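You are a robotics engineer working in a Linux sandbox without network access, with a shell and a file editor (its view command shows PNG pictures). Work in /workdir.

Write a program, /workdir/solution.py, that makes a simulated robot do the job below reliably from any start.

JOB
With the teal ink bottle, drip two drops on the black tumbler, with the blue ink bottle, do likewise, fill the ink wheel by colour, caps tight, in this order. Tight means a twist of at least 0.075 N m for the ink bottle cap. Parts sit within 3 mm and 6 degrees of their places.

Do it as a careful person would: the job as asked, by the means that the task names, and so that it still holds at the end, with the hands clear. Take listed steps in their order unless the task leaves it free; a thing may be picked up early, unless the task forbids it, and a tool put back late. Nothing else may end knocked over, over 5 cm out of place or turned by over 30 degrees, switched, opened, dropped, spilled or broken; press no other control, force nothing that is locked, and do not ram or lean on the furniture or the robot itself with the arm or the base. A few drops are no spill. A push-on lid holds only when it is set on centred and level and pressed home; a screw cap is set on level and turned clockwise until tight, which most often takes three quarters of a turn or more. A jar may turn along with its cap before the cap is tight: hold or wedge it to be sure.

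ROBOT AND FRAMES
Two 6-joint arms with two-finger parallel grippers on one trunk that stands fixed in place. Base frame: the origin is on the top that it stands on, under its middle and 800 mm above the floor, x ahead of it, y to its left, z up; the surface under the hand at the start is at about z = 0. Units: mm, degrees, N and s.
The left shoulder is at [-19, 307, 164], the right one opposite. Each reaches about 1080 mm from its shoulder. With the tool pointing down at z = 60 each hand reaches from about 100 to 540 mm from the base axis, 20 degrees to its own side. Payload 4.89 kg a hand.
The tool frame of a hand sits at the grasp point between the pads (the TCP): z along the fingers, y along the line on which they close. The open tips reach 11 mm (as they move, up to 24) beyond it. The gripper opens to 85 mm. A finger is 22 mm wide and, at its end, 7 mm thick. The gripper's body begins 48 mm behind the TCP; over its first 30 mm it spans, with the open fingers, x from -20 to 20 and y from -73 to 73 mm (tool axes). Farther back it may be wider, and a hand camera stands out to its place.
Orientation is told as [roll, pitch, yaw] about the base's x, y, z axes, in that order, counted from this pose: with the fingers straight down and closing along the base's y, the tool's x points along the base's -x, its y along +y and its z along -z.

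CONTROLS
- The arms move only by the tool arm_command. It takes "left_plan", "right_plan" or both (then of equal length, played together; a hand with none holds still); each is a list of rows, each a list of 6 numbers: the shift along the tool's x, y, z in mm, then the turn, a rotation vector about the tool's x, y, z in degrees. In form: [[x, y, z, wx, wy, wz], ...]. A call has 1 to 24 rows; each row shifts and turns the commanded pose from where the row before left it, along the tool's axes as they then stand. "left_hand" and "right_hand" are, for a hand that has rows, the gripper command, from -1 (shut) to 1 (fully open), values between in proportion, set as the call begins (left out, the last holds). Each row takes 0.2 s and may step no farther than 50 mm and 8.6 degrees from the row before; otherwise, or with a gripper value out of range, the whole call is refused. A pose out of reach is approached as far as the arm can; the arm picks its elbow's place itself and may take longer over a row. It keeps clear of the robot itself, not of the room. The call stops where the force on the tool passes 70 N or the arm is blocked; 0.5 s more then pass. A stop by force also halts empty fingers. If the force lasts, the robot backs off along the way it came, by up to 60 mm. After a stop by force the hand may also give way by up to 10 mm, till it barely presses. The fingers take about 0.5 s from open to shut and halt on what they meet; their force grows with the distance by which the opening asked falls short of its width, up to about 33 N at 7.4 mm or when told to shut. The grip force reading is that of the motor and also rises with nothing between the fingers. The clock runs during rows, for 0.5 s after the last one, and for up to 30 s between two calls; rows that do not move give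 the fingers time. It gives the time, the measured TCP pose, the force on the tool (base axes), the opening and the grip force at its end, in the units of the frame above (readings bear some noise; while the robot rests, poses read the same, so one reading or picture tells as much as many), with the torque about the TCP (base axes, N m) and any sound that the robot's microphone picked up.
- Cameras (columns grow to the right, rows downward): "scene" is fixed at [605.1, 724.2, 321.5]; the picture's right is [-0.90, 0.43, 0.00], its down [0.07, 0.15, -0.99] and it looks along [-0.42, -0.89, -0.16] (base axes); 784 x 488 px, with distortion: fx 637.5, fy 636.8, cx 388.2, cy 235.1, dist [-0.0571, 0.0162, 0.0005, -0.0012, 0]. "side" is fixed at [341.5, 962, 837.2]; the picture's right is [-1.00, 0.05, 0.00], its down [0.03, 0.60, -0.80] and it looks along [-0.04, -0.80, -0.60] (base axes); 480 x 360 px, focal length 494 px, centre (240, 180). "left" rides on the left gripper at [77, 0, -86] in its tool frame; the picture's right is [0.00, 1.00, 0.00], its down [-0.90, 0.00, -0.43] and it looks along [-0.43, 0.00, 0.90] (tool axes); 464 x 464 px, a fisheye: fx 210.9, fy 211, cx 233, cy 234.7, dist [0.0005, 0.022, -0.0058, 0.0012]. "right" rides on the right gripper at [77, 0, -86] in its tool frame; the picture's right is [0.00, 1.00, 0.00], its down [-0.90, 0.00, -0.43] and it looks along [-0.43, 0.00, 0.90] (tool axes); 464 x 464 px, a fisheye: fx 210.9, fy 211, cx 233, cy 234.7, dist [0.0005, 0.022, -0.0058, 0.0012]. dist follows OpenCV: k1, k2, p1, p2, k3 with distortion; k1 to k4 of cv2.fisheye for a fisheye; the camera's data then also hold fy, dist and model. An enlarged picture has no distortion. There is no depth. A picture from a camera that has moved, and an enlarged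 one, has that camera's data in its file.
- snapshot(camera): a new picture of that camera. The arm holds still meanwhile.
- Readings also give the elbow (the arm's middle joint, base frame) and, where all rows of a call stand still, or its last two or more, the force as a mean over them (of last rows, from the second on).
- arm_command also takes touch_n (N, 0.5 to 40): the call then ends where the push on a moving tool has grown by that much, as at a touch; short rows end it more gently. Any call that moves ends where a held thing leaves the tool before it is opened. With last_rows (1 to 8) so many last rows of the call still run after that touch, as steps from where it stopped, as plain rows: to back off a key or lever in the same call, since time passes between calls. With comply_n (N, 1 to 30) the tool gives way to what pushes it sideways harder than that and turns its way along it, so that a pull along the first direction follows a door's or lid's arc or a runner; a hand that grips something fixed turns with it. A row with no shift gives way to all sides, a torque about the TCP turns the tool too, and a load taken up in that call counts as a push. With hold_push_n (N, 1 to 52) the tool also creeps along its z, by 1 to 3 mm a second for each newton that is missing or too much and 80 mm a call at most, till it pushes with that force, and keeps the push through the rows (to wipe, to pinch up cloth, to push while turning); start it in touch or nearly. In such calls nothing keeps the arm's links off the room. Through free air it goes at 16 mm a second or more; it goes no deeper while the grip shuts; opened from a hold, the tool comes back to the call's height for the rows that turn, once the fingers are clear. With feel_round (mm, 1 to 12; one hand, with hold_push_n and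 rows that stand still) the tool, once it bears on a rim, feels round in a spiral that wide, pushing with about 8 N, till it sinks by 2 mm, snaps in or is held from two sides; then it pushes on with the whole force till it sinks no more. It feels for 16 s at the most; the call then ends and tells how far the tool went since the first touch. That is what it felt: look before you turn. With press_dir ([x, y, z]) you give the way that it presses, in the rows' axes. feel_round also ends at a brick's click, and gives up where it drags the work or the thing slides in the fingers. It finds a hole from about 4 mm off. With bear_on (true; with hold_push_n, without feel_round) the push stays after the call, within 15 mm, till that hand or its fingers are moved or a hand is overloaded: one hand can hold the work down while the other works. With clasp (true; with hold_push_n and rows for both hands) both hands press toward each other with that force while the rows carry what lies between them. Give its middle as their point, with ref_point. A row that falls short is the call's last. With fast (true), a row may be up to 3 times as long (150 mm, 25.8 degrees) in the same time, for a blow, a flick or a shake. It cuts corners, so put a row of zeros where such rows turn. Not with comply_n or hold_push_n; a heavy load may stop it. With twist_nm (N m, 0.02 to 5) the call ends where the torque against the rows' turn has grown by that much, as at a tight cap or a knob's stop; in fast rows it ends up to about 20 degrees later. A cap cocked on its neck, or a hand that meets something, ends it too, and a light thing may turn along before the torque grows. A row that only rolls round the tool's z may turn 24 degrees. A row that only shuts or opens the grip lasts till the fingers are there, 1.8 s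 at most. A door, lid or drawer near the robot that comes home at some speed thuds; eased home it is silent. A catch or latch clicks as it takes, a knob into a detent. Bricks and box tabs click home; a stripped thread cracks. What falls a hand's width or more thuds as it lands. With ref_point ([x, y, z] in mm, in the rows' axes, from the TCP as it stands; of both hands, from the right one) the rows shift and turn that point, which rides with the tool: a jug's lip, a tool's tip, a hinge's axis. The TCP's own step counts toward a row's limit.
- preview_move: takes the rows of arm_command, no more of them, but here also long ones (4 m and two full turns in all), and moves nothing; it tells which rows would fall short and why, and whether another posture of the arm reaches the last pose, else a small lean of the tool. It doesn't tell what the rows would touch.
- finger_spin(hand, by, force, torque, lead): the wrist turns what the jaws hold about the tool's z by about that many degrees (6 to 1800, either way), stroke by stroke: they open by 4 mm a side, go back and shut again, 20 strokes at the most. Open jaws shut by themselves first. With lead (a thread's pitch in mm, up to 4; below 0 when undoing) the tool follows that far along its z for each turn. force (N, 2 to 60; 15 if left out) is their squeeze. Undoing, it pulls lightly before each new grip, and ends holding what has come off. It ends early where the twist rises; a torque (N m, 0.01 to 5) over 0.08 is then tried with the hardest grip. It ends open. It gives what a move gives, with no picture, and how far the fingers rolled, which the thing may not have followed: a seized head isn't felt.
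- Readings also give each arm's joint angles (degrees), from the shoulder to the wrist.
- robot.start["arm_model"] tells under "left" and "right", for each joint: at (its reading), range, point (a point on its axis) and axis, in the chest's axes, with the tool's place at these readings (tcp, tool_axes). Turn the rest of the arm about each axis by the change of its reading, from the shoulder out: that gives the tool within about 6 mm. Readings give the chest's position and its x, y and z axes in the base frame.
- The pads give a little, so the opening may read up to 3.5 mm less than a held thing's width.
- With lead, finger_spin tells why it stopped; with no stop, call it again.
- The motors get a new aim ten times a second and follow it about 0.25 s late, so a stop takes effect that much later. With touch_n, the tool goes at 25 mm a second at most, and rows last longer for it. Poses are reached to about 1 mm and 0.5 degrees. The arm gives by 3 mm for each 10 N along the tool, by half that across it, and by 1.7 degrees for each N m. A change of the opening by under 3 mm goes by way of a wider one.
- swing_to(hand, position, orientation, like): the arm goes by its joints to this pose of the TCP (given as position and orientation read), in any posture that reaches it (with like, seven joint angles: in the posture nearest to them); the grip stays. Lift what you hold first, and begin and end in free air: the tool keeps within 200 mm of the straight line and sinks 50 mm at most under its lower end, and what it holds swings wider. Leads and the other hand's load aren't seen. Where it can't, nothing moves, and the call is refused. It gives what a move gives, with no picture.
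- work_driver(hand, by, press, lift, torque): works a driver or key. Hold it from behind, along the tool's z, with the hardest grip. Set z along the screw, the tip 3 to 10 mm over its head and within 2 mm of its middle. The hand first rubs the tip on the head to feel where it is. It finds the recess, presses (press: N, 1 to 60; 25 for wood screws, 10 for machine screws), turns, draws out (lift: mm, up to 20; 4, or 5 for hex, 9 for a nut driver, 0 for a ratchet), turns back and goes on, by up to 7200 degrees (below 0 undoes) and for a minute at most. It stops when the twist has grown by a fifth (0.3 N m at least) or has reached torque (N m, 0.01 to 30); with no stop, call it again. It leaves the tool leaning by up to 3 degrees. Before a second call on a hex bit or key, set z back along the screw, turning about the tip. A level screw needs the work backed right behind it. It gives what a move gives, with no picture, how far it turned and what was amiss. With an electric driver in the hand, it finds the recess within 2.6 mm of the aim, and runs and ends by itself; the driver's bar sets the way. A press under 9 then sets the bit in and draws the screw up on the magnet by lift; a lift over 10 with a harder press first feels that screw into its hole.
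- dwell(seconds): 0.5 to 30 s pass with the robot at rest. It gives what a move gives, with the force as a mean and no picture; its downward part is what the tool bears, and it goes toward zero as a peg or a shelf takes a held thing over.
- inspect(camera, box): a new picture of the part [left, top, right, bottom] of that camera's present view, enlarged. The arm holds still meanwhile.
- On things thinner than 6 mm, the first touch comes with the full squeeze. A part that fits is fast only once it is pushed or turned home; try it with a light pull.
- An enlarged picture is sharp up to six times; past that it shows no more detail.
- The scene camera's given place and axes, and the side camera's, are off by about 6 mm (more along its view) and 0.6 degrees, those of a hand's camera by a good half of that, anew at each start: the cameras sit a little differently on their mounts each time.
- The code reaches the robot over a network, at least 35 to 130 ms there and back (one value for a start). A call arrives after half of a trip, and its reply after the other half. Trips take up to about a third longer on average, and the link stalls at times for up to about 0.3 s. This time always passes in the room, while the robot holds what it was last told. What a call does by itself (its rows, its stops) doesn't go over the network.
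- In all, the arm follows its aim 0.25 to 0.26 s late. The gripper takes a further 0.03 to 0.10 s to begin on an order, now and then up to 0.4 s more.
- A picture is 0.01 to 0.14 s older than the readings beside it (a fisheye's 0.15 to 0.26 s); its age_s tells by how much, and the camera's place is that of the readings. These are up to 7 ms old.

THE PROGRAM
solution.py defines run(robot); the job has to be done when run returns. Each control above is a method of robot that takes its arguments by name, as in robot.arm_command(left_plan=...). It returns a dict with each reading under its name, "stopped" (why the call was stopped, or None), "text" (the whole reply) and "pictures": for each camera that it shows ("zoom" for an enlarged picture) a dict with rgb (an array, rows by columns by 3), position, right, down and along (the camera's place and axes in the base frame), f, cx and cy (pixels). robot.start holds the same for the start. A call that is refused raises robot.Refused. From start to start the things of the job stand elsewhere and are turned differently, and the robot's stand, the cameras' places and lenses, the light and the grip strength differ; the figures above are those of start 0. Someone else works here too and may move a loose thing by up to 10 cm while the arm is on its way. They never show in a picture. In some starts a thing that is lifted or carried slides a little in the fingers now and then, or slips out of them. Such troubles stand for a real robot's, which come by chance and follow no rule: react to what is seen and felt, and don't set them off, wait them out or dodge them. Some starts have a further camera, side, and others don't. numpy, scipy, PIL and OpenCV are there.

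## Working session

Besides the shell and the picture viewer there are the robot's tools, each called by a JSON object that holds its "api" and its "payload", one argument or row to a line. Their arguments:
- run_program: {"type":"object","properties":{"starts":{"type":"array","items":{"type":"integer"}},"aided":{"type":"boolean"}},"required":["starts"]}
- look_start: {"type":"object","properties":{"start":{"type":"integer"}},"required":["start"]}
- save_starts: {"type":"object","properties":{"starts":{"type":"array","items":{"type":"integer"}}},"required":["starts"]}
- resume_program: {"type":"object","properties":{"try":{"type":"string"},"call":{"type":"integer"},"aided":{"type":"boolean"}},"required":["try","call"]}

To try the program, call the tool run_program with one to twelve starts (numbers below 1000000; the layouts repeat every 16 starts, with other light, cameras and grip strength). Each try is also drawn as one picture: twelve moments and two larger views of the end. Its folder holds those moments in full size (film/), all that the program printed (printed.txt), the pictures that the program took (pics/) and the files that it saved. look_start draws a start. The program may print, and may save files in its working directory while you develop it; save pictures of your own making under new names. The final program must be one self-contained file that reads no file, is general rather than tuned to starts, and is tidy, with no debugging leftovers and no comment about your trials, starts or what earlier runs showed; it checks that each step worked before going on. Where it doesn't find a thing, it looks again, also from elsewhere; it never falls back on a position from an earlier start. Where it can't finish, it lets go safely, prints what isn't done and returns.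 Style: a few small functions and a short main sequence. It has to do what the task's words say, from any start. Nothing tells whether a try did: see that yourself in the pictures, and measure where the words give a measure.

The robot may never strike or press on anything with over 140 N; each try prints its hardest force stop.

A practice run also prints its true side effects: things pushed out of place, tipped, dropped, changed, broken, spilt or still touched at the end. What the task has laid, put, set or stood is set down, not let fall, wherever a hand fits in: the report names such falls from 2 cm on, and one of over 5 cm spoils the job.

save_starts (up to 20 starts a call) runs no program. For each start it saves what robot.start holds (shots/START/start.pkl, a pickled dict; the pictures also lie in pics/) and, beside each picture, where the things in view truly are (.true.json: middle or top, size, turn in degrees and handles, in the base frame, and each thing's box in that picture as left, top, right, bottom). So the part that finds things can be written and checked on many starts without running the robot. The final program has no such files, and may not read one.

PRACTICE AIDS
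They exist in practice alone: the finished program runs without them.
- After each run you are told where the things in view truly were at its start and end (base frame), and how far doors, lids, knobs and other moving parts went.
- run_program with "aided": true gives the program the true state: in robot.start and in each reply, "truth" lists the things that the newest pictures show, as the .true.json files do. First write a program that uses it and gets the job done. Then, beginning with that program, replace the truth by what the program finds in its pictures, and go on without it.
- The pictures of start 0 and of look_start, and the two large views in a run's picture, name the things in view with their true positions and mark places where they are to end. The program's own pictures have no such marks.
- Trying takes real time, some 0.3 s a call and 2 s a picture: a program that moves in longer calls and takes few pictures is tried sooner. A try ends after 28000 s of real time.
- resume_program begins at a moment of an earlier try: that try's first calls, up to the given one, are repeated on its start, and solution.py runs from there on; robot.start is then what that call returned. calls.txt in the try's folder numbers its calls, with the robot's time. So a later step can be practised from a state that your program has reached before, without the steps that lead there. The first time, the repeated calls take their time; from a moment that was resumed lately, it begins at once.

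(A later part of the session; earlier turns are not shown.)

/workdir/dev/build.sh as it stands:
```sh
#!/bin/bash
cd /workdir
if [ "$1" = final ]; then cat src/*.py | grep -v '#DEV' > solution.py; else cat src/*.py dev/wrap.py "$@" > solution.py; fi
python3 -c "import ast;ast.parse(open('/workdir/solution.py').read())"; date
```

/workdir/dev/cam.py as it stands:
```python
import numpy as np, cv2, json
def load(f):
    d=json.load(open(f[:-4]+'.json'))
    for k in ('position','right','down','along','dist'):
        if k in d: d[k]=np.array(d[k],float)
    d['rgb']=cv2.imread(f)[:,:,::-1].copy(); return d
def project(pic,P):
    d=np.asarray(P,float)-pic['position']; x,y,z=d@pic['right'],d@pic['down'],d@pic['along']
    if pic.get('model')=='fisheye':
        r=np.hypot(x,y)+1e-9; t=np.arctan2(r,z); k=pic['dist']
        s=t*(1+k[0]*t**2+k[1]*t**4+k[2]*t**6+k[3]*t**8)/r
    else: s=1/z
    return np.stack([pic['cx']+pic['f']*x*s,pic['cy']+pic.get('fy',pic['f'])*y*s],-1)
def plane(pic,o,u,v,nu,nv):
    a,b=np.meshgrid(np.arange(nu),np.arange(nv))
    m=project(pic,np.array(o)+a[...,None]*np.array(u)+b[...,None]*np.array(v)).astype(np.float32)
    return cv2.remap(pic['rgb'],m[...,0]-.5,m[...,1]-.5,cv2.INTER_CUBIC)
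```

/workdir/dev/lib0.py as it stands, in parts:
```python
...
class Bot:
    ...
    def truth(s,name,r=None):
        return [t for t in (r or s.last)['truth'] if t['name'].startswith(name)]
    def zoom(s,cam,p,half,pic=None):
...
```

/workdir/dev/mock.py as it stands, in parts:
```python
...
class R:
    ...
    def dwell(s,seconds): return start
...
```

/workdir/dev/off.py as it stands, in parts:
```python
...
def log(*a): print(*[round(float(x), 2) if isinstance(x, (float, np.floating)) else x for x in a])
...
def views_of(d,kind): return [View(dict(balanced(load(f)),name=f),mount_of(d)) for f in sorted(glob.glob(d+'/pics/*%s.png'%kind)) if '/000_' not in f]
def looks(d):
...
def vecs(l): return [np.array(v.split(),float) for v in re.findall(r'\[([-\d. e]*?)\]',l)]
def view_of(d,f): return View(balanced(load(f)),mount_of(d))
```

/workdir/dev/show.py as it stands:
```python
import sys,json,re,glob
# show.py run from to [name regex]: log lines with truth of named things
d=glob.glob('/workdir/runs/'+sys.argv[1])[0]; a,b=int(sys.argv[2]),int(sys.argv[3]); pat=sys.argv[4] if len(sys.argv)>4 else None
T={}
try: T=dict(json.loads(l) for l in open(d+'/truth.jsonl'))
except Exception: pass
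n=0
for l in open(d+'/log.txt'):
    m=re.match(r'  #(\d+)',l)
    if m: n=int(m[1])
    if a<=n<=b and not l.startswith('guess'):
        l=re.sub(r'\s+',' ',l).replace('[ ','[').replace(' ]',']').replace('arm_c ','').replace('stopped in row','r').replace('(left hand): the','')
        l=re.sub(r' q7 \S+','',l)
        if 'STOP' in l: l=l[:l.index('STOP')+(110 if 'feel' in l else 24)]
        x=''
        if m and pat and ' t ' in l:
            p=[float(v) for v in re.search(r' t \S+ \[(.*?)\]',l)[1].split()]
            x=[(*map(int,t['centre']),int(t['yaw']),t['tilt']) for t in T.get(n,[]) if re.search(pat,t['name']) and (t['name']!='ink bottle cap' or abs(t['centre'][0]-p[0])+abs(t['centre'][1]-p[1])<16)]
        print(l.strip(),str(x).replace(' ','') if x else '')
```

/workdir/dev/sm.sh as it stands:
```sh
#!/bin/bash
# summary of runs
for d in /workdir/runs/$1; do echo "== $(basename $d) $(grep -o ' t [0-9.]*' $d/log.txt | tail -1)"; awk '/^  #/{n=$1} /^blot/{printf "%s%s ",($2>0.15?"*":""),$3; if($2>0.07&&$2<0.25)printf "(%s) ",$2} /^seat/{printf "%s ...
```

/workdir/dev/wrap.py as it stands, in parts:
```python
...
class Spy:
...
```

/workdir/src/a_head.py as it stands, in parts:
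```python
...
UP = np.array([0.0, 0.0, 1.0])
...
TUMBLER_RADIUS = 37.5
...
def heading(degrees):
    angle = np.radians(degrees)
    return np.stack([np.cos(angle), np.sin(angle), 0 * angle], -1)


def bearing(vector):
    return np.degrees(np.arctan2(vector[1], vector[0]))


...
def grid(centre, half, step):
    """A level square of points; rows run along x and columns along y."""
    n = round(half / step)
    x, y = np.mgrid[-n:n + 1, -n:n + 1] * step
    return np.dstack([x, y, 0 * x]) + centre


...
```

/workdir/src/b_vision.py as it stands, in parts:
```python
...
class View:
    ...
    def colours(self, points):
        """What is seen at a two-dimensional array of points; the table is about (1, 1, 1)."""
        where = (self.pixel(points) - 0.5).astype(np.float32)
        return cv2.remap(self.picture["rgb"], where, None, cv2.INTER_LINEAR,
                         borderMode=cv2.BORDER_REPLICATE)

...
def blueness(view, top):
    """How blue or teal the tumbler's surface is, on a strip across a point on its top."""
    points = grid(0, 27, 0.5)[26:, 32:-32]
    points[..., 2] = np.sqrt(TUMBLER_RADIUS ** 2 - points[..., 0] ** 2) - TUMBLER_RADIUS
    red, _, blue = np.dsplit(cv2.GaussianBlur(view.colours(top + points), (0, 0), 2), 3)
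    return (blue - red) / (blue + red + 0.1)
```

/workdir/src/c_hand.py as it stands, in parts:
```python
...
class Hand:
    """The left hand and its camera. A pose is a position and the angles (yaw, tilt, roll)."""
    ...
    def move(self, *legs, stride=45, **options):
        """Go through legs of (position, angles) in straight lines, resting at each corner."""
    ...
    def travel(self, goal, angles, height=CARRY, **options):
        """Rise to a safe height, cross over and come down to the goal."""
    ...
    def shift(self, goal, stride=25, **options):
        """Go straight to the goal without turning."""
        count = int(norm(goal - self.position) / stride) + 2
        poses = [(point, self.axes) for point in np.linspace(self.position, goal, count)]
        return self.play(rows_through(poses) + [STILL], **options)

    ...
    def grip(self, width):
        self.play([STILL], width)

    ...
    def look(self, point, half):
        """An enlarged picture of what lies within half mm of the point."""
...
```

View /workdir/runs/026_start42/film.png

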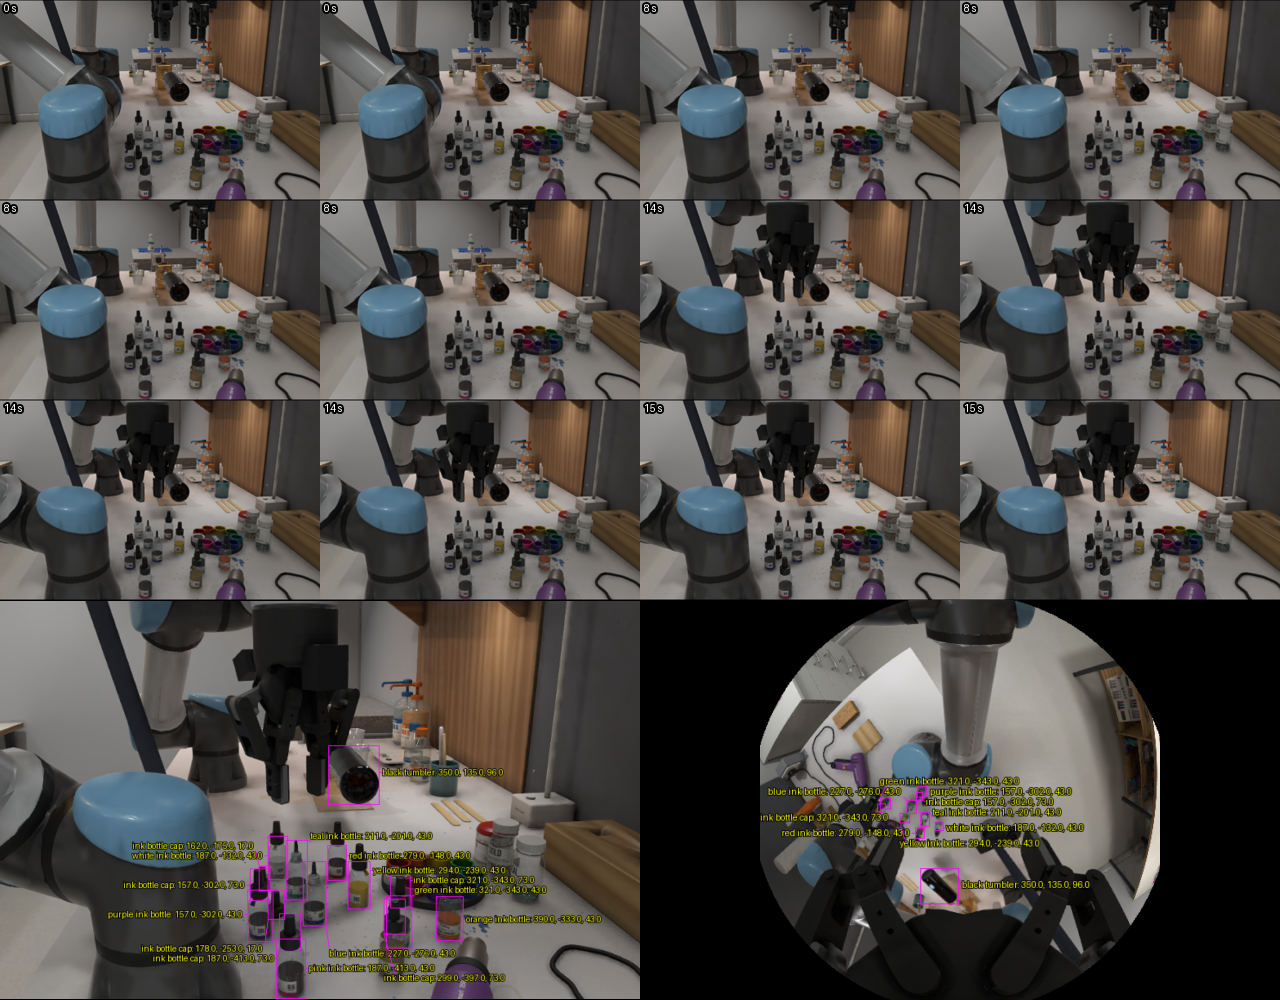

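```bash
cd /workdir && dev/sm.sh '02[345]_*' | cut -c1-420; for d in runs/02[345]_*; do echo $d $(grep -m1 'plan=1 hand=0.0' $d/log.txt | grep -o ' g [0-9.]*'); done; python3 dev/show.py 025_start42 62 92 | cut -c1-170
```

```text
== 023_start32  t 903.9
5.2 7.8 *9.9 11.8 *16.4 6.1 *8.1 9.9 *12.5 *16.7 20.6 
   #195 no drop has come
*7.8 *10.0 te:-1 bl:-0 wh:-0 re:11 or:12 gr:-0 pu:11 
   #372 a thing is not where it was
ye:12 pi:-0 CAPt:10 CAPt:2 CAPb:10 CAPb:2 Tre:106 Tor:106 Tye:106 Tgr:105 Tte:106 Tbl:106 Tpu:106 Tpi:106 Twh:106 
== 023_start33  t 665.5
5.8 *12.1 *16.4 
   #123 the fingers find no gentle hold
6.2 *9.4 12.9 *16.1 *20.0 *26.6 *33.0 te:12 bl:12 wh:12 re:12 or:16 
   #282 a thing is not where it was
ye:12 pu:0 pi:0 gr:12 CAPt:16 CAPt:16 
   #366 the cap does not go on its neck

== 023_start35  t 399.2
6.8 9.0 *11.7 11.9 *14.2 *19.0 6.4 *9.2 11.3 *13.7 *18.4 *23.8 
   #185 no drop has come
*7.3 9.0 *11.4 
   #254 the pink bottle is not in sight

   #269 the pink bottle is not in sight

== 023_start44  t 899.9
7.1 *10.1 13.2 *15.8 7.5 *10.3 13.4 *15.7 te:5 bl:0 re:-0 wh:11 or:11 gr:11 pu:10 
   #252 a thing is not where it was
ye:10 
   #311 a thing has slipped in the fingers
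pi:-0 CAPt:10 CAPt:2 CAPb:16 CAPb:2 Tre:106 Tor:106 Tye:106 Tgr:106 Tte:106 Tbl:106 Tpu:106 Tpi:106 Twh:106 
== 024_start33 

== 025_start34  t 643.7
5.1 4.9 *8.3 11.4 11.3 *14.8 8.0 7.8 *11.1 *14.7 te:-0 bl:-0 wh:-0 re:-0 ye:-0 gr:-0 pu:-0 or:0 pi:-0 CAPt:10 CAPb:10 Tre:0 
   #317 the cap of the orange bottle is not where it should be
Tor:0 Tye:0 Tgr:0 Tte:0 Tbl:0 Tpu:0 Tpi:0 Twh:0 0.39 0.37 0.3 0.3 0.39 0.34 0.41 0.37 0.41 
== 025_start36  t 663.7
7.6 8.2 *8.9 12.1 12.0 *15.0 8.3 8.7 *11.4 *14.0 te:-0 bl:10 wh:0 re:-0 or:-0 pu:-0 ye:-0 gr:-0 pi:-0 CAPt:16 CAPt:10 
   #288 no loose cap is in sight
CAPb:10 Tre:0 Tor:0 Tye:0 Tgr:0 Tte:0 Tbl:0 Tpu:0 Tpi:0 Twh:0 0.37 0.39 0.31 0.28 0.4 0.41 0.4 0.33 0.41 
== 025_start37  t 684.4
6.9 6.6 *11.0 *14.3 6.9 7.1 *10.7 *14.4 te:0 bl:-0 wh:-0 re:0 ye:-0 pu:0 gr:0 or:0 pi:0 CAPt:10 CAPb:10 Tre:0 Tor:0 Tye:0 Tgr:0 Tte:0 Tbl:0 Tpu:0 Tpi:0 
   #350 the cap of the white bottle is not where it should be

   #372 the cap of the white bottle is not where it should be
Twh:0 0.38 0.39 0.35 0.34 0.4 0.45 0.37 0.41 0.45 
== 025_start38  t 653.9
11.8 11.8 *16.4 *20.9 *11.2 *16.5 te:-0 bl:-0 wh:0 re:-0 or:0 gr:0 pu:-0 ye:-0 pi:-0 CAPt:16 CAPt:15 CAPt:16 CAPt:16 CAPt:16 CAPt:16 CAPt:10 CAPb:17 CAPb:10 Tre:0 Tor:0 Tye:0 Tgr:0 
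   #320 the cap of the teal bottle is not where it should be
Tte:0 Tbl:0 Tpu:0 Tpi:0 Twh:0 0.36 0.42 0.34 0.33 0.37 0.35 0.46 0.42 0.44 
== 025_start40  t 591.5
3.9 6.4 6.8 *8.6 11.2 11.4 *13.5 5.9 5.8 *8.1 10.4 10.8 *13.7 te:0 bl:-0 wh:0 re:0 or:-0 pu:-0 gr:-0 ye:-0 pi:-0 CAPt:10 CAPb:10 Tre:0 Tor:0 Tye:0 Tgr:0 Tte:1 Tbl:0 Tpu:0 Tpi:0 Twh:0 0.36 0.38 0.3 0.35 0.41 0.44 0.38 0.39 0.44 
== 025_start41  t 700.9
4.4 4.3 6.6 6.2 7.5 *9.6 *11.9 7.0 6.3 *9.5 11.9 12.0 *14.5 te:1 bl:0 wh:0 re:-0 or:0 ye:0 pu:2 gr:-0 pi:-0 CAPt:10 
   #283 no loose cap is in sight

   #300 no loose cap is in sight
CAPb:10 Tre:0 Tor:0 Tye:0 Tgr:0 Tte:0 Tbl:0 Tpu:0 Tpi:0 Twh:0 0.37 0.38 0.3 0.36 0.43 0.43 0.46 0.35 0.43 
== 025_start42  t 524.9
*7.8 11.4 12.0 *17.2 *6.9 *12.0 te:-0 bl:-0 wh:-0 re:0 ye:-0 pu:0 or:0 gr:0 
   #246 the fingers have missed

   #268 the fingers have missed

   #292 the fingers have missed

   #315 the fingers have missed

== 025_start43  t 291.1

   #43 the teal bottle is not in sight

   #100 stopped in row 5 (left hand): the held thing left the tool; the comman

   #134 the teal bottle is not in sight

   #170 the teal bottle is not in sight

runs/023_start32 g 21.2
runs/023_start33 g 33.8
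runs/023_start35 g 23.5
runs/023_start44 g 26.5
runs/024_start33
runs/025_start34 g 29.7
runs/025_start36 g 30.4
runs/025_start37 g 37.7
runs/025_start38 g 44.5
runs/025_start40 g 22.8
runs/025_start41 g 24.9
runs/025_start42 g 44.1
runs/025_start43 g 40.0
#62 plan=2 t 98.3 [186.2 -13.4 113.5] [-0.3 69.8 -20.3] F [0.6 -0.1 0.] M -0.03 w 45.9 g 0.0 
#63 plan=18 touch_n=5 t 102.5 [185.1 -12.5 32.2] [-0.3 69.8 -20.3] F [-0.9 -0.1 -0.2] M -0.02 w 45.9 g 0.1 
#64 plan=1 hand=26.0 t 103.5 [185.1 -12.5 32.] [-0.3 69.8 -20.3] F [0. -0.6 -0.2] M -0.03 w 27.4 g 3.9 
#65 plan=8 t 105.7 [186.4 -12.4 190.8] [-0.3 69.8 -20.3] F [0.2 0.1 -0.3] M 0.02 w 27.4 g 4.3 
#66 plan=5 t 107.2 [329.8 55.3 261.6] [-0.2 70.1 -0.5] F [-0.2 -0.1 -0.5] M -0.02 w 27.4 g 3.9 
#67 plan=24 t 112.6 [331.4 57.6 229.6] [-30.2 -66.6 -148.2] F [0. -0.1 0.2] M 0.0 w 27.4 g 3.5 
#68 plan=2 t 113.5 [331.5 57.6 229.6] [-30.3 -66.6 -148.] F [0.3 -0.6 0.] M -0.03 w 27.4 g 4.1 
#69 inspect 
#70 plan=1 hand=25.7 t 114.6 [331.5 57.6 229.6] [-30.3 -66.6 -148.] F [-0.2 -0.8 -0.6] M 0.01 w 27.4 g 3.9 
#71 plan=1 hand=25.5 t 115.9 [331.5 57.6 229.5] [-30.3 -66.6 -148.] F [0.5 -0.7 -0.5] M -0.03 w 27.4 g 7.8 
#72 inspect 
blot 0.53 7.8 
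#73 plan=5 t 117.8 [328.6 94.8 230.4] [-29.4 -66.9 -148.9] F [-0.4 -0.9 1.] M -0.06 w 27.4 g 7.2 
#74 inspect 
#75 plan=1 hand=25.2 t 119.0 [328.6 94.8 230.4] [-29.4 -66.9 -148.9] F [-0.2 0.3 0.] M -0.02 w 27.4 g 7.6 
#76 plan=1 hand=25.0 t 119.7 [328.6 94.8 230.4] [-29.4 -66.9 -148.9] F [0.3 -0.1 -0.1] M 0.0 w 27.4 g 7.0 
#77 plan=1 hand=24.8 t 120.5 [328.6 94.8 230.4] [-29.4 -66.9 -148.9] F [0.4 -0.3 0.1] M 0.02 w 27.4 g 7.7 
#78 plan=1 hand=24.5 t 121.2 [328.6 94.8 230.3] [-29.4 -66.9 -148.9] F [-0.7 -0.8 0.] M 0.0 w 27.4 g 11.4 
#79 inspect 
blot 0.02 11.4 
#80 plan=1 hand=24.2 t 122.4 [328.6 94.8 230.3] [-29.4 -66.9 -148.9] F [0.7 -0.7 0.6] M -0.02 w 27.4 g 12.0 
#81 inspect 
blot 0.02 12.0 
#82 plan=1 hand=24.0 t 123.6 [328.6 94.8 230.3] [-29.4 -66.9 -148.9] F [-0.5 -0.3 -0.4] M 0.0 w 27.4 g 11.3 
#83 plan=1 hand=23.8 t 124.3 [328.6 94.8 230.3] [-29.4 -66.9 -148.9] F [-0.7 0.2 1.] M 0.01 w 27.4 g 11.3 
#84 plan=1 hand=23.5 t 125.6 [328.6 94.8 230.3] [-29.4 -66.9 -148.9] F [0.5 -0.2 -0.6] M -0.01 w 27.4 g 17.2 
#85 inspect 
blot 0.44 17.2 
#86 plan=24 t 131.3 [329.6 94.6 260.9] [-0.6 70.1 -0.8] F [0.2 -0.4 -0.1] M -0.02 w 27.4 g 16.6 
#87 plan=11 t 134.3 [188.7 -12.7 51.6] [0.5 69.9 -19.5] F [-0.1 -0.2 0.3] M 0.0 w 27.4 g 16.1 
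#88 plan=2 t 135.2 [184.7 -14. 55.4] [0.5 70. -19.5] F [-0.1 -0.7 -1.] M -0.02 w 27.4 g 16.3 
#89 plan=2 t 136.2 [184.8 -13.6 53.8] [0.5 70. -19.5] F [0.6 -0.1 -0.1] M 0.02 w 27.4 g 16.8 
#90 plan=7 touch_n=3 t 138.0 [183.7 -13. 32.1] [0.4 70. -19.6] F [-0.1 -0.5 0.6] M 0.04 w 27.4 g 17.0 STOP r 6  force on the t 
#91 plan=1 hand=43.4 t 138.9 [184.9 -13.4 31.8] [0.4 70. -19.6] F [0.8 -0.1 0.] M -0.01 w 43.2 g 0.0 
#92 plan=6 t 140.7 [183.6 -14.2 135.5] [0.4 70. -19.6] F [0.3 0.8 -0.1] M -0.01 w 43.2 g 0.1 
```

```bash
cd /workdir && cat dev/t18.py; python3 dev/show.py 025_start38 62 92 | cut -c1-150 | grep -v inspect | awk '{print $1,$2,$3,$(NF-2),$NF}' | tr '\n' ';'; echo; python3 dev/show.py 025_start42 105 135 | cut -c1-150 | grep -v inspect | awk '{print $1,$2,$3,$(NF-2),$NF}' | tr '\n' ';'
```

```text
exec(open('/workdir/dev/off.py').read())
rows=[]
for r in sys.argv[1:]:
    d=glob.glob('/workdir/runs/'+r)[0]
    near,far=vecs([l for l in open(d+'/log.txt') if l.startswith('tumbler')][0])
    a,y=np.mgrid[-65:65:0.75,0:220:0.5]; a=np.radians(a)
    ims=[]
    for v in views_of(d,'left')[6:]:
        if abs(v.eye[1]-120)>60: continue
        a0=np.arctan2(v.eye[0]-350,v.eye[2]-96)
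        P=np.dstack([350+37.5*np.sin(a+a0),near[1]+5+y,96+37.5*np.cos(a+a0)])
        im=np.uint8(np.clip(v.colours(P)**0.6*255,0,255))[:,:,::-1].copy(); cv2.putText(im,r,(3,12),0,0.4,(0,255,255)); rows.append(im)
while len(rows)%3: rows.append(rows[0]*0)
cv2.imwrite('view/a.png',np.vstack([np.hstack(rows[i:i+3]) for i in range(0,len(rows),3)]))
#62 plan=18 touch_n=5 45.9 0.0;#63 plan=1 hand=26.0 27.5 3.9;#64 plan=8 t 27.5 7.9;#65 plan=5 t 27.5 8.0;#66 plan=24 t 27.5 7.4;#67 plan=2 t 27.5 7.3;#69 plan=1 hand=25.7 27.5 7.4;#70 plan=1 hand=25.5 27.5 7.2;#71 plan=1 hand=25.2 27.5 7.4;#72 plan=1 hand=25.0 27.5 11.8;blot 0.03 11.8 blot 11.8;#74 plan=1 hand=24.8 27.5 11.8;blot 0.03 11.8 blot 11.8;#76 plan=1 hand=24.5 27.5 11.8;#77 plan=1 hand=24.2 27.5 11.2;#78 plan=1 hand=24.0 27.5 16.4;blot 0.65 16.4 blot 16.4;#80 plan=5 t 27.5 17.3;#82 plan=1 hand=23.8 27.5 16.2;#83 plan=1 hand=23.5 27.5 20.9;blot 0.56 20.9 blot 20.9;#85 plan=24 t 27.5 21.3;#86 plan=11 t 27.5 21.2;#87 plan=2 t 27.5 21.1;#88 plan=7 touch_n=3 on t;#89 plan=1 hand=43.5 43.3 0.1;#90 plan=6 t 43.3 0.0;#91 plan=17 hand=35.0 35.5 0.1;locate open blue [0. 1.];
#105 plan=4 t 31.4 0.1;#106 plan=2 hand=46.0 46.7 0.1;locate open blue [0. 1.];#108 plan=11 t 46.7 0.1;#109 plan=2 t 46.7 0.0;#110 plan=18 touch_n=5 46.7 0.0;#111 plan=1 hand=26.0 27.6 3.7;#112 plan=8 t 27.6 2.9;#113 plan=6 t 27.6 4.1;#114 plan=24 t 27.6 3.2;#115 plan=2 t 27.6 3.1;#117 plan=1 hand=25.7 27.6 3.5;#118 plan=1 hand=25.5 27.6 6.9;blot 0.68 6.9 blot 6.9;#120 plan=5 t 27.6 6.5;#122 plan=1 hand=25.2 27.6 6.6;#123 plan=1 hand=25.0 27.6 7.1;#124 plan=1 hand=24.8 27.6 7.3;#125 plan=1 hand=24.5 27.6 12.0;blot 0.58 12.0 blot 12.0;#127 plan=24 t 27.6 12.3;#128 plan=12 t 27.6 12.0;#129 plan=2 t 27.6 12.4;#130 plan=7 touch_n=3 on t;#131 plan=1 hand=43.6 43.7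 0.1;#132 plan=6 t 43.7 0.0;#133 plan=17 hand=35.0 35.5 0.1;locate open teal [0. 1.];#135 plan=2 t 35.5 0.0;
```

```bash
cd /workdir && cat > dev/t20.py <<'E'
exec(open('/workdir/dev/off.py').read())
rows=[]
for r in sys.argv[1:]:
  for d in sorted(glob.glob('/workdir/runs/'+r)):
    try: near,far=vecs([l for l in open(d+'/log.txt') if l.startswith('tumbler')][0])
    except IndexError: continue
    yaw=bearing(far-near)-90; n=0; ims=[]; L=looks(d); txt=[]
    for i,(c,f,nxt,T,pose) in enumerate(L):
        if not nxt.startswith('blot'): base=f; g0=float(re.search(r' g (\S+)',pose)[1]); continue
        if float(nxt.split()[1])>0.15:
            top=near+(45+38*n)*heading(yaw+90)+TUMBLER_RADIUS*UP; n+=1
            v=view_of(d,f); diff=(blueness(v,top)-blueness(view_of(d,base),top))[...,0]
            P=grid(0,24,0.3); P[...,2]=np.sqrt(TUMBLER_RADIUS**2-P[...,0]**2)-TUMBLER_RADIUS
            im=np.uint8(np.clip(v.colours(top+P)**0.6*255,0,255))[:,:,::-1].copy()
            area=(diff>diff.max()/2).sum()/4
            cv2.putText(im,'%s %.1f>%s'%(d.split('start')[1],g0,nxt.split()[2]),(2,12),0,0.45,(0,255,255)); cv2.putText(im,'%.0f'%area,(2,28),0,0.45,(0,255,255)); ims.append(im); txt.append('%.1f>%s a%.0f'%(g0,nxt.split()[2],area))
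    print(d.split('/')[-1],txt)
    if ims: rows.append(np.hstack((ims+[ims[0]*0]*4)[:4]))
while len(rows)%2: rows.append(rows[0]*0)
cv2.imwrite('view/a.png',np.vstack([np.hstack(rows[i:i+2]) for i in range(0,len(rows),2)]))
E
python3 dev/t20.py '025_*' 023_start44
```

```text
025_start34 ['2.4>8.3 a79', '8.5>14.8 a79', '4.2>11.1 a64', '11.5>14.7 a44']
025_start36 ['3.2>8.9 a40', '9.5>15.0 a62', '4.3>11.4 a50', '11.6>14.0 a39']
025_start37 ['4.9>11.0 a56', '10.5>14.3 a43', '4.7>10.7 a30', '10.1>14.4 a71']
025_start38 ['7.3>16.4 a56', '17.3>20.9 a24', '4.4>11.2 a45', '11.2>16.5 a55']
025_start40 ['3.5>8.6 a64', '9.0>13.5 a81', '4.0>8.1 a65', '8.7>13.7 a62']
025_start41 ['2.9>9.6 a34', '9.8>11.9 a40', '3.9>9.5 a39', '9.7>14.5 a36']
025_start42 ['4.1>7.8 a72', '7.2>17.2 a62', '3.1>6.9 a45', '6.5>12.0 a40']
025_start43 []
023_start44 ['4.5>10.1 a52', '10.2>15.8 a62', '4.7>10.3 a43', '10.6>15.7 a38']
```

View /workdir/view/a.png

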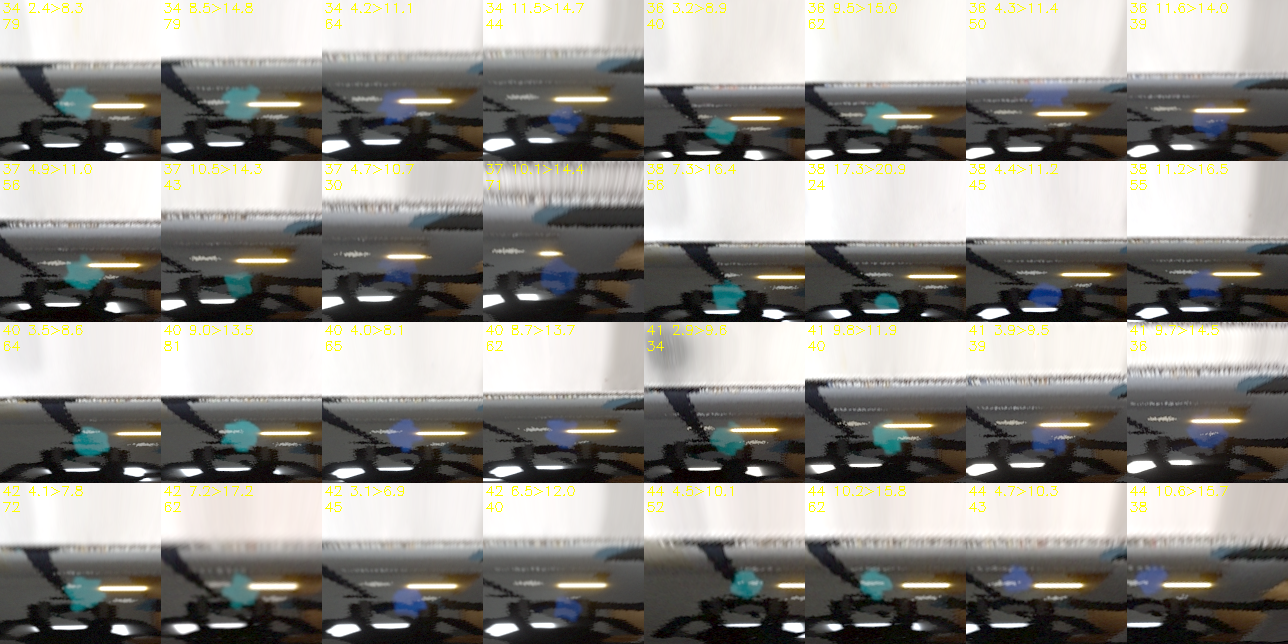

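```bash
cd /workdir && python3 dev/t18.py 025_start42 025_start38 025_start37 025_start34
```

```text
(no output)
```

View /workdir/view/a.png

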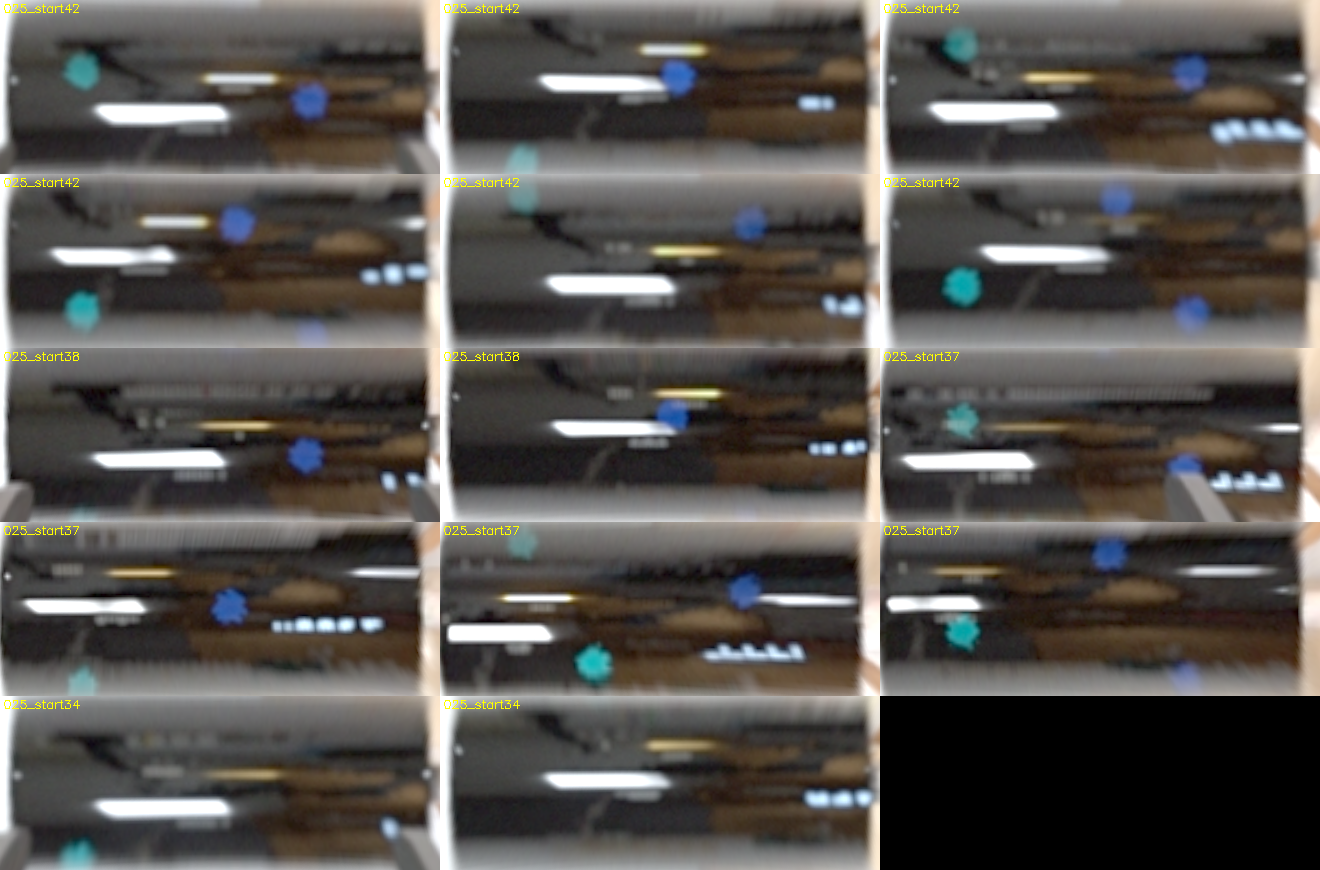

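```bash
cd /workdir && cat > dev/t21.py <<'E'
exec(open('/workdir/dev/off.py').read())
rows=[]
for r in sys.argv[1:]:
    d=glob.glob('/workdir/runs/'+r)[0]
    near,far=vecs([l for l in open(d+'/log.txt') if l.startswith('tumbler')][0])
    a,y=np.mgrid[-70:70:1.,15:190:0.66]; a=np.radians(a)
    for v in views_of(d,'left')[6:]+[v for v in views_of(d,'zoom') if v.eye[1]>30]:
        if v.eye[1]<-150: continue
        a0=np.arctan2(v.eye[0]-350,v.eye[2]-96)
        P=np.dstack([350+37.5*np.sin(a+a0),near[1]+5+y,96+37.5*np.cos(a+a0)])
        im=np.uint8(np.clip(v.colours(P)**0.6*255,0,255))[:,:,::-1].copy(); cv2.putText(im,r[-2:]+' '+v.picture['name'].split('/')[-1],(3,12),0,0.4,(0,255,255)); rows.append(im)
while len(rows)%5: rows.append(rows[0]*0)
cv2.imwrite('view/a.png',np.vstack([np.hstack(rows[i:i+5]) for i in range(0,len(rows),5)]))
E
python3 dev/t21.py 025_start42 025_start38
```

```text
(no output)
```

View /workdir/view/a.png

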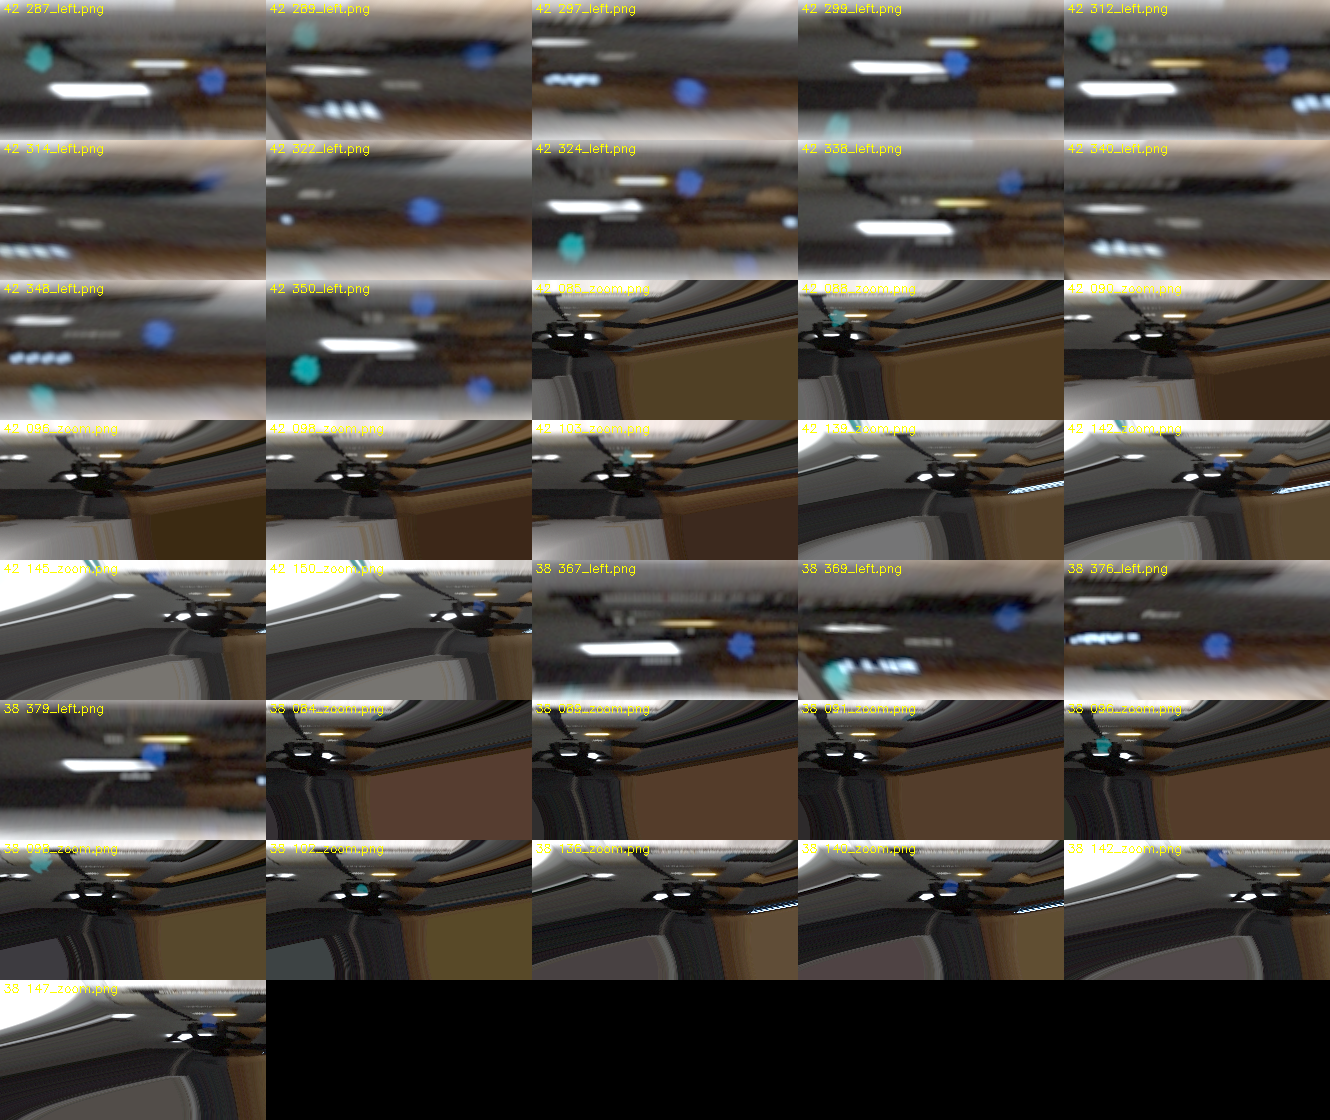

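```bash
cd /workdir && python3 - <<'E'
import json
T=dict(json.loads(l) for l in open('runs/025_start42/truth.jsonl'))
for n in (69,72,81,85):
    print(n,[t for t in T[n] if 'teal' in t['name'] or 'tumbler' in t['name']])
E
sed -n 66,90p runs/025_start42/calls.txt | cut -c1-200; cat dev/e25.py | head -40; grep -n "^mount\|^tumbler" runs/025_start42/log.txt
```

```text
69 [{'name': 'teal ink bottle', 'centre': [337.0, 60.0, 220.0], 'size': [29.0, 29.0, 86.0], 'yaw': 132.0, 'tilt': 138, 'foot_top_z': [175.0, 265.0]}, {'name': 'black tumbler', 'centre': [350.0, 135.0, 96.0], 'size': [75.0, 75.0, 217.0], 'yaw': 0.0, 'tilt': 90, 'foot_top_z': [43.0, 148.0]}]
72 [{'name': 'teal ink bottle', 'centre': [337.0, 60.0, 220.0], 'size': [29.0, 29.0, 86.0], 'yaw': 132.0, 'tilt': 138, 'foot_top_z': [175.0, 265.0]}, {'name': 'black tumbler', 'centre': [350.0, 135.0, 96.0], 'size': [75.0, 75.0, 217.0], 'yaw': 0.0, 'tilt': 90, 'foot_top_z': [48.0, 143.0]}]
81 [{'name': 'teal ink bottle', 'centre': [334.0, 97.0, 221.0], 'size': [29.0, 29.0, 86.0], 'yaw': 133.0, 'tilt': 138, 'foot_top_z': [175.0, 266.0]}, {'name': 'black tumbler', 'centre': [350.0, 135.0, 96.0], 'size': [75.0, 75.0, 217.0], 'yaw': 0.0, 'tilt': 90, 'foot_top_z': [51.0, 140.0]}]
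85 [{'name': 'teal ink bottle', 'centre': [334.0, 97.0, 221.0], 'size': [29.0, 29.0, 86.0], 'yaw': 133.0, 'tilt': 138, 'foot_top_z': [175.0, 266.0]}, {'name': 'black tumbler', 'centre': [350.0, 135.0, 96.0], 'size': [75.0, 75.0, 217.0], 'yaw': -180.0, 'tilt': 90, 'foot_top_z': [43.0, 148.0]}]
66 107.2 s arm_command
67 112.6 s arm_command
68 113.5 s arm_command
69 113.9 s inspect
70 114.6 s arm_command
71 115.9 s arm_command
72 116.3 s inspect
73 117.8 s arm_command
74 118.2 s inspect
75 119.0 s arm_command
76 119.7 s arm_command
77 120.5 s arm_command
78 121.2 s arm_command
79 121.6 s inspect
80 122.4 s arm_command
81 122.7 s inspect
82 123.6 s arm_command
83 124.3 s arm_command
84 125.6 s arm_command
85 126.0 s inspect
86 131.3 s arm_command
87 134.3 s arm_command
88 135.2 s arm_command
89 136.2 s arm_command
90 138.0 s arm_command
def run(robot):
    hand=Hand(robot)
    C=[hand.position,hand.axes]
    def go(p,yaw,n,tag,still=1,**k):
        y0=hand.angles[0]
        poses=[tuple(C)]+[(C[0]+(p-C[0])*s,posed((y0+(yaw-y0)*s,0,0))) for s in np.arange(1,n+1)/n]
        hand.play(rows_through(poses)+[STILL]*still,**k); C[:]=poses[-1]; hand.angles[0]=yaw
        o=hand.reading['left_orientation']
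        return '%s %s %s'%(tag,(hand.position-p).round(1),o[:2])
    rng=np.random.default_rng(0)
    go(np.array([400,-100,300.]),0,6,'')
    for i in range(7):
        p=np.array([rng.uniform(250,470),rng.uniform(-250,-50),200]); yaw=rng.uniform(-40,40)
        s=[go(p+40*UP,yaw,11,'fast',0),go(p,yaw,1,'down'),go(p,yaw,1,'still',0),go(p,yaw,1,'still',0),go(p-12*UP,yaw,3,'slow',touch_n=5),go(p-30*UP,yaw,4,'slow',touch_n=5),go(p-30*UP,yaw,1,'still',0)]
        log(' | '.join(s))
27:mount [   1.93    0.99    0.33   -0.06   -0.31    0.33  416.66 -199.77   19.99] 0.09 [7.85 8.4  8.34 7.86]
28:tumbler [347.5   22.39  96.  ] [348.86 258.42  96.  ]
```

```bash
cd /workdir && cat > dev/e27.py <<'E'

def run(robot):
    robot = Spy(robot)
    robot.start = dict(robot.dwell(seconds=0.5), pictures=robot.snapshot(camera='left')['pictures'])
    hand = Hand(robot)
    hand.angles = np.array([-20., 70, 0])
    if hand.width < 30:
        hand.angles = np.array([0., 70, 168])
        hand.grip(23.5)
        for i in range(3): hand.look(np.array([349, 67, 133.5]), 40)
        hand.shift(hand.position + [0, 38, 0])
        hand.grip(21.8)
        for i in range(3): hand.look(np.array([349, 105, 133.5]), 40)
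        hand.move((hand.position + 30 * UP, (0, 70, 0)))
    hand.travel(np.array([430, 90, 200.]), (0, 0, 0))
    for i in range(8):
        hand.look(np.array([349, 90, 133.5]), 50)
        time.sleep(2.5)
E
dev/build.sh dev/e27.py
```

```text
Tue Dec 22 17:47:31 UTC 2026
```

{"api": "resume_program", "payload": {
  "try": "025_start42",
  "call": 92
}}

```text
start 42: the program ran to its end; ended at 166 s after 11 calls; force stops 0; side effects: none; picture: runs/027_start42/film.png
truly, at the start (base frame, mm): teal ink bottle middle [211.0, -201.0, 43.0], turned -71.0 degrees; black tumbler middle [350.0, 135.0, 96.0], turned 0.0 degrees; blue ink bottle middle [227.0, -276.0, 43.0], turned -69.0 degrees; red ink bottle middle [279.0, -148.0, 43.0], turned -98.0 degrees; orange ink bottle middle [390.0, -333.0, 43.0], turned -44.0 degrees; yellow ink bottle middle [294.0, -239.0, 43.0], turned -122.0 degrees; green ink bottle middle [321.0, -343.0, 43.0], turned 80.0 degrees; purple ink bottle middle [157.0, -302.0, 43.0], turned -97.0 degrees; pink ink bottle middle [187.0, -413.0, 43.0], turned -103.0 degrees; white ink bottle middle [187.0, -132.0, 43.0], turned -86.0 degrees; ink bottle cap middle [162.0, -175.0, 17.0], turned -90.0 degrees; ink bottle cap middle [178.0, -253.0, 17.0], turned -88.0 degrees; ink bottle cap middle [157.0, -302.0, 73.0], turned -97.0 degrees; ink bottle cap middle [279.0, -148.0, 73.0], turned -98.0 degrees; ink bottle cap middle [294.0, -239.0, 73.0], turned -122.0 degrees; ink bottle cap middle [321.0, -343.0, 73.0], turned 80.0 degrees
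truly, at the end (base frame, mm): teal ink bottle middle [182.0, -13.0, 43.0], turned -160.0 degrees; black tumbler middle [350.0, 134.0, 96.0], turned 0.0 degrees; blue ink bottle middle [227.0, -276.0, 43.0], turned -69.0 degrees; red ink bottle middle [279.0, -148.0, 43.0], turned -98.0 degrees; orange ink bottle middle [390.0, -333.0, 43.0], turned -44.0 degrees; yellow ink bottle middle [294.0, -239.0, 43.0], turned -122.0 degrees; green ink bottle middle [321.0, -343.0, 43.0], turned 80.0 degrees; purple ink bottle middle [157.0, -302.0, 43.0], turned -97.0 degrees; pink ink bottle middle [187.0, -413.0, 43.0], turned -103.0 degrees; white ink bottle middle [187.0, -132.0, 43.0], turned -86.0 degrees; ink bottle cap middle [162.0, -175.0, 17.0], turned -90.0 degrees; ink bottle cap middle [178.0, -253.0, 17.0], turned -88.0 degrees; turner arm middle [350.0, 245.0, 96.0], turned 0.0 degrees; parchment sheet middle [365.0, 89.0, 1.0], its own corners [[202.0, 272.0, 0.0], [224.0, -112.0, 5.0], [529.0, -94.0, 5.0], [506.0, 290.0, 0.0]], 100% lying open; stir stick middle [555.0, 117.0, 1.0], turned -92.0 degrees; stir stick middle [585.0, 134.0, 1.0], turned -92.0 degrees
truly, parts that move: drive socket turns from 0 (shut) to 360 (open) degrees: 315.4 at the start, 315.4 to 563.8 on the way, 563.8 at the end; dial turns from 0 (shut) to 355 (open) degrees: 0 at the start, 0 to 0 on the way, 0 at the end
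```

{"api": "resume_program", "payload": {
  "try": "025_start42",
  "call": 68
}}

```text
start 42: the program ran to its end; ended at 149 s after 21 calls; force stops 0; side effects: ink teal is still touched; picture: runs/028_start42/film.png
truly, at the start (base frame, mm): teal ink bottle middle [211.0, -201.0, 43.0], turned -71.0 degrees; black tumbler middle [350.0, 135.0, 96.0], turned 0.0 degrees; blue ink bottle middle [227.0, -276.0, 43.0], turned -69.0 degrees; red ink bottle middle [279.0, -148.0, 43.0], turned -98.0 degrees; orange ink bottle middle [390.0, -333.0, 43.0], turned -44.0 degrees; yellow ink bottle middle [294.0, -239.0, 43.0], turned -122.0 degrees; green ink bottle middle [321.0, -343.0, 43.0], turned 80.0 degrees; purple ink bottle middle [157.0, -302.0, 43.0], turned -97.0 degrees; pink ink bottle middle [187.0, -413.0, 43.0], turned -103.0 degrees; white ink bottle middle [187.0, -132.0, 43.0], turned -86.0 degrees; ink bottle cap middle [162.0, -175.0, 17.0], turned -90.0 degrees; ink bottle cap middle [178.0, -253.0, 17.0], turned -88.0 degrees; ink bottle cap middle [157.0, -302.0, 73.0], turned -97.0 degrees; ink bottle cap middle [279.0, -148.0, 73.0], turned -98.0 degrees; ink bottle cap middle [294.0, -239.0, 73.0], turned -122.0 degrees; ink bottle cap middle [321.0, -343.0, 73.0], turned 80.0 degrees
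truly, at the end (base frame, mm): teal ink bottle middle [419.0, 90.0, 201.0], turned -112.0 degrees; black tumbler middle [350.0, 135.0, 96.0], turned -180.0 degrees; blue ink bottle middle [227.0, -276.0, 43.0], turned -69.0 degrees; red ink bottle middle [279.0, -148.0, 43.0], turned -98.0 degrees; orange ink bottle middle [390.0, -333.0, 43.0], turned -44.0 degrees; yellow ink bottle middle [294.0, -239.0, 43.0], turned -122.0 degrees; green ink bottle middle [321.0, -343.0, 43.0], turned 80.0 degrees; purple ink bottle middle [157.0, -302.0, 43.0], turned -97.0 degrees; pink ink bottle middle [187.0, -413.0, 43.0], turned -103.0 degrees; white ink bottle middle [187.0, -132.0, 43.0], turned -86.0 degrees; ink bottle cap middle [162.0, -175.0, 17.0], turned -90.0 degrees; ink bottle cap middle [178.0, -253.0, 17.0], turned -88.0 degrees; turner arm middle [350.0, 245.0, 96.0], turned -180.0 degrees; parchment sheet middle [365.0, 89.0, 1.0], its own corners [[202.0, 272.0, 0.0], [224.0, -112.0, 5.0], [529.0, -94.0, 5.0], [506.0, 290.0, 0.0]], 100% lying open; stir stick middle [555.0, 117.0, 1.0], turned -92.0 degrees; stir stick middle [585.0, 134.0, 1.0], turned -92.0 degrees
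truly, parts that move: drive socket turns from 0 (shut) to 360 (open) degrees: 315.4 at the start, 315.4 to 563.8 on the way, 563.8 at the end; dial turns from 0 (shut) to 355 (open) degrees: 0 at the start, 0 to 0 on the way, 0 at the end
```

```bash
cd /workdir && cut -c1-150 runs/028_start42/log.txt | grep hand=; python3 - <<'E'
import cv2,glob,numpy as np
ims=[]
for r in ('027','028'):
    for f in sorted(glob.glob(f'runs/{r}_start42/pics/*zoom.png'))[-(8 if r=='027' else 14):]:
        im=cv2.resize(cv2.imread(f),(230,230),interpolation=cv2.INTER_AREA); im=np.uint8((im/255.)**0.6*255); cv2.putText(im,r+f[-13:-9],(3,12),0,0.45,(0,0,255)); ims.append(im)
while len(ims)%6: ims.append(ims[0]*0)
cv2.imwrite('view/a.png',np.vstack([np.hstack(ims[i:i+6]) for i in range(0,len(ims),6)]))
E
```

```text
  #3 arm_c plan=1 hand=23.5 t 115.4 [331.8  57.2 229.6] [ -30.3  -66.6 -148. ] F [-0.7 -0.3  0.6] M 0.02 w 27.4 g 14.4 q7 -159.4  
  #8 arm_c plan=1 hand=21.8 t 118.9 [331.1  94.4 230. ] [ -30.3  -66.6 -148.1] F [-0.7  0.9  0.2] M 0.03 w 27.4 g 25.3 q7 -160.7  
```

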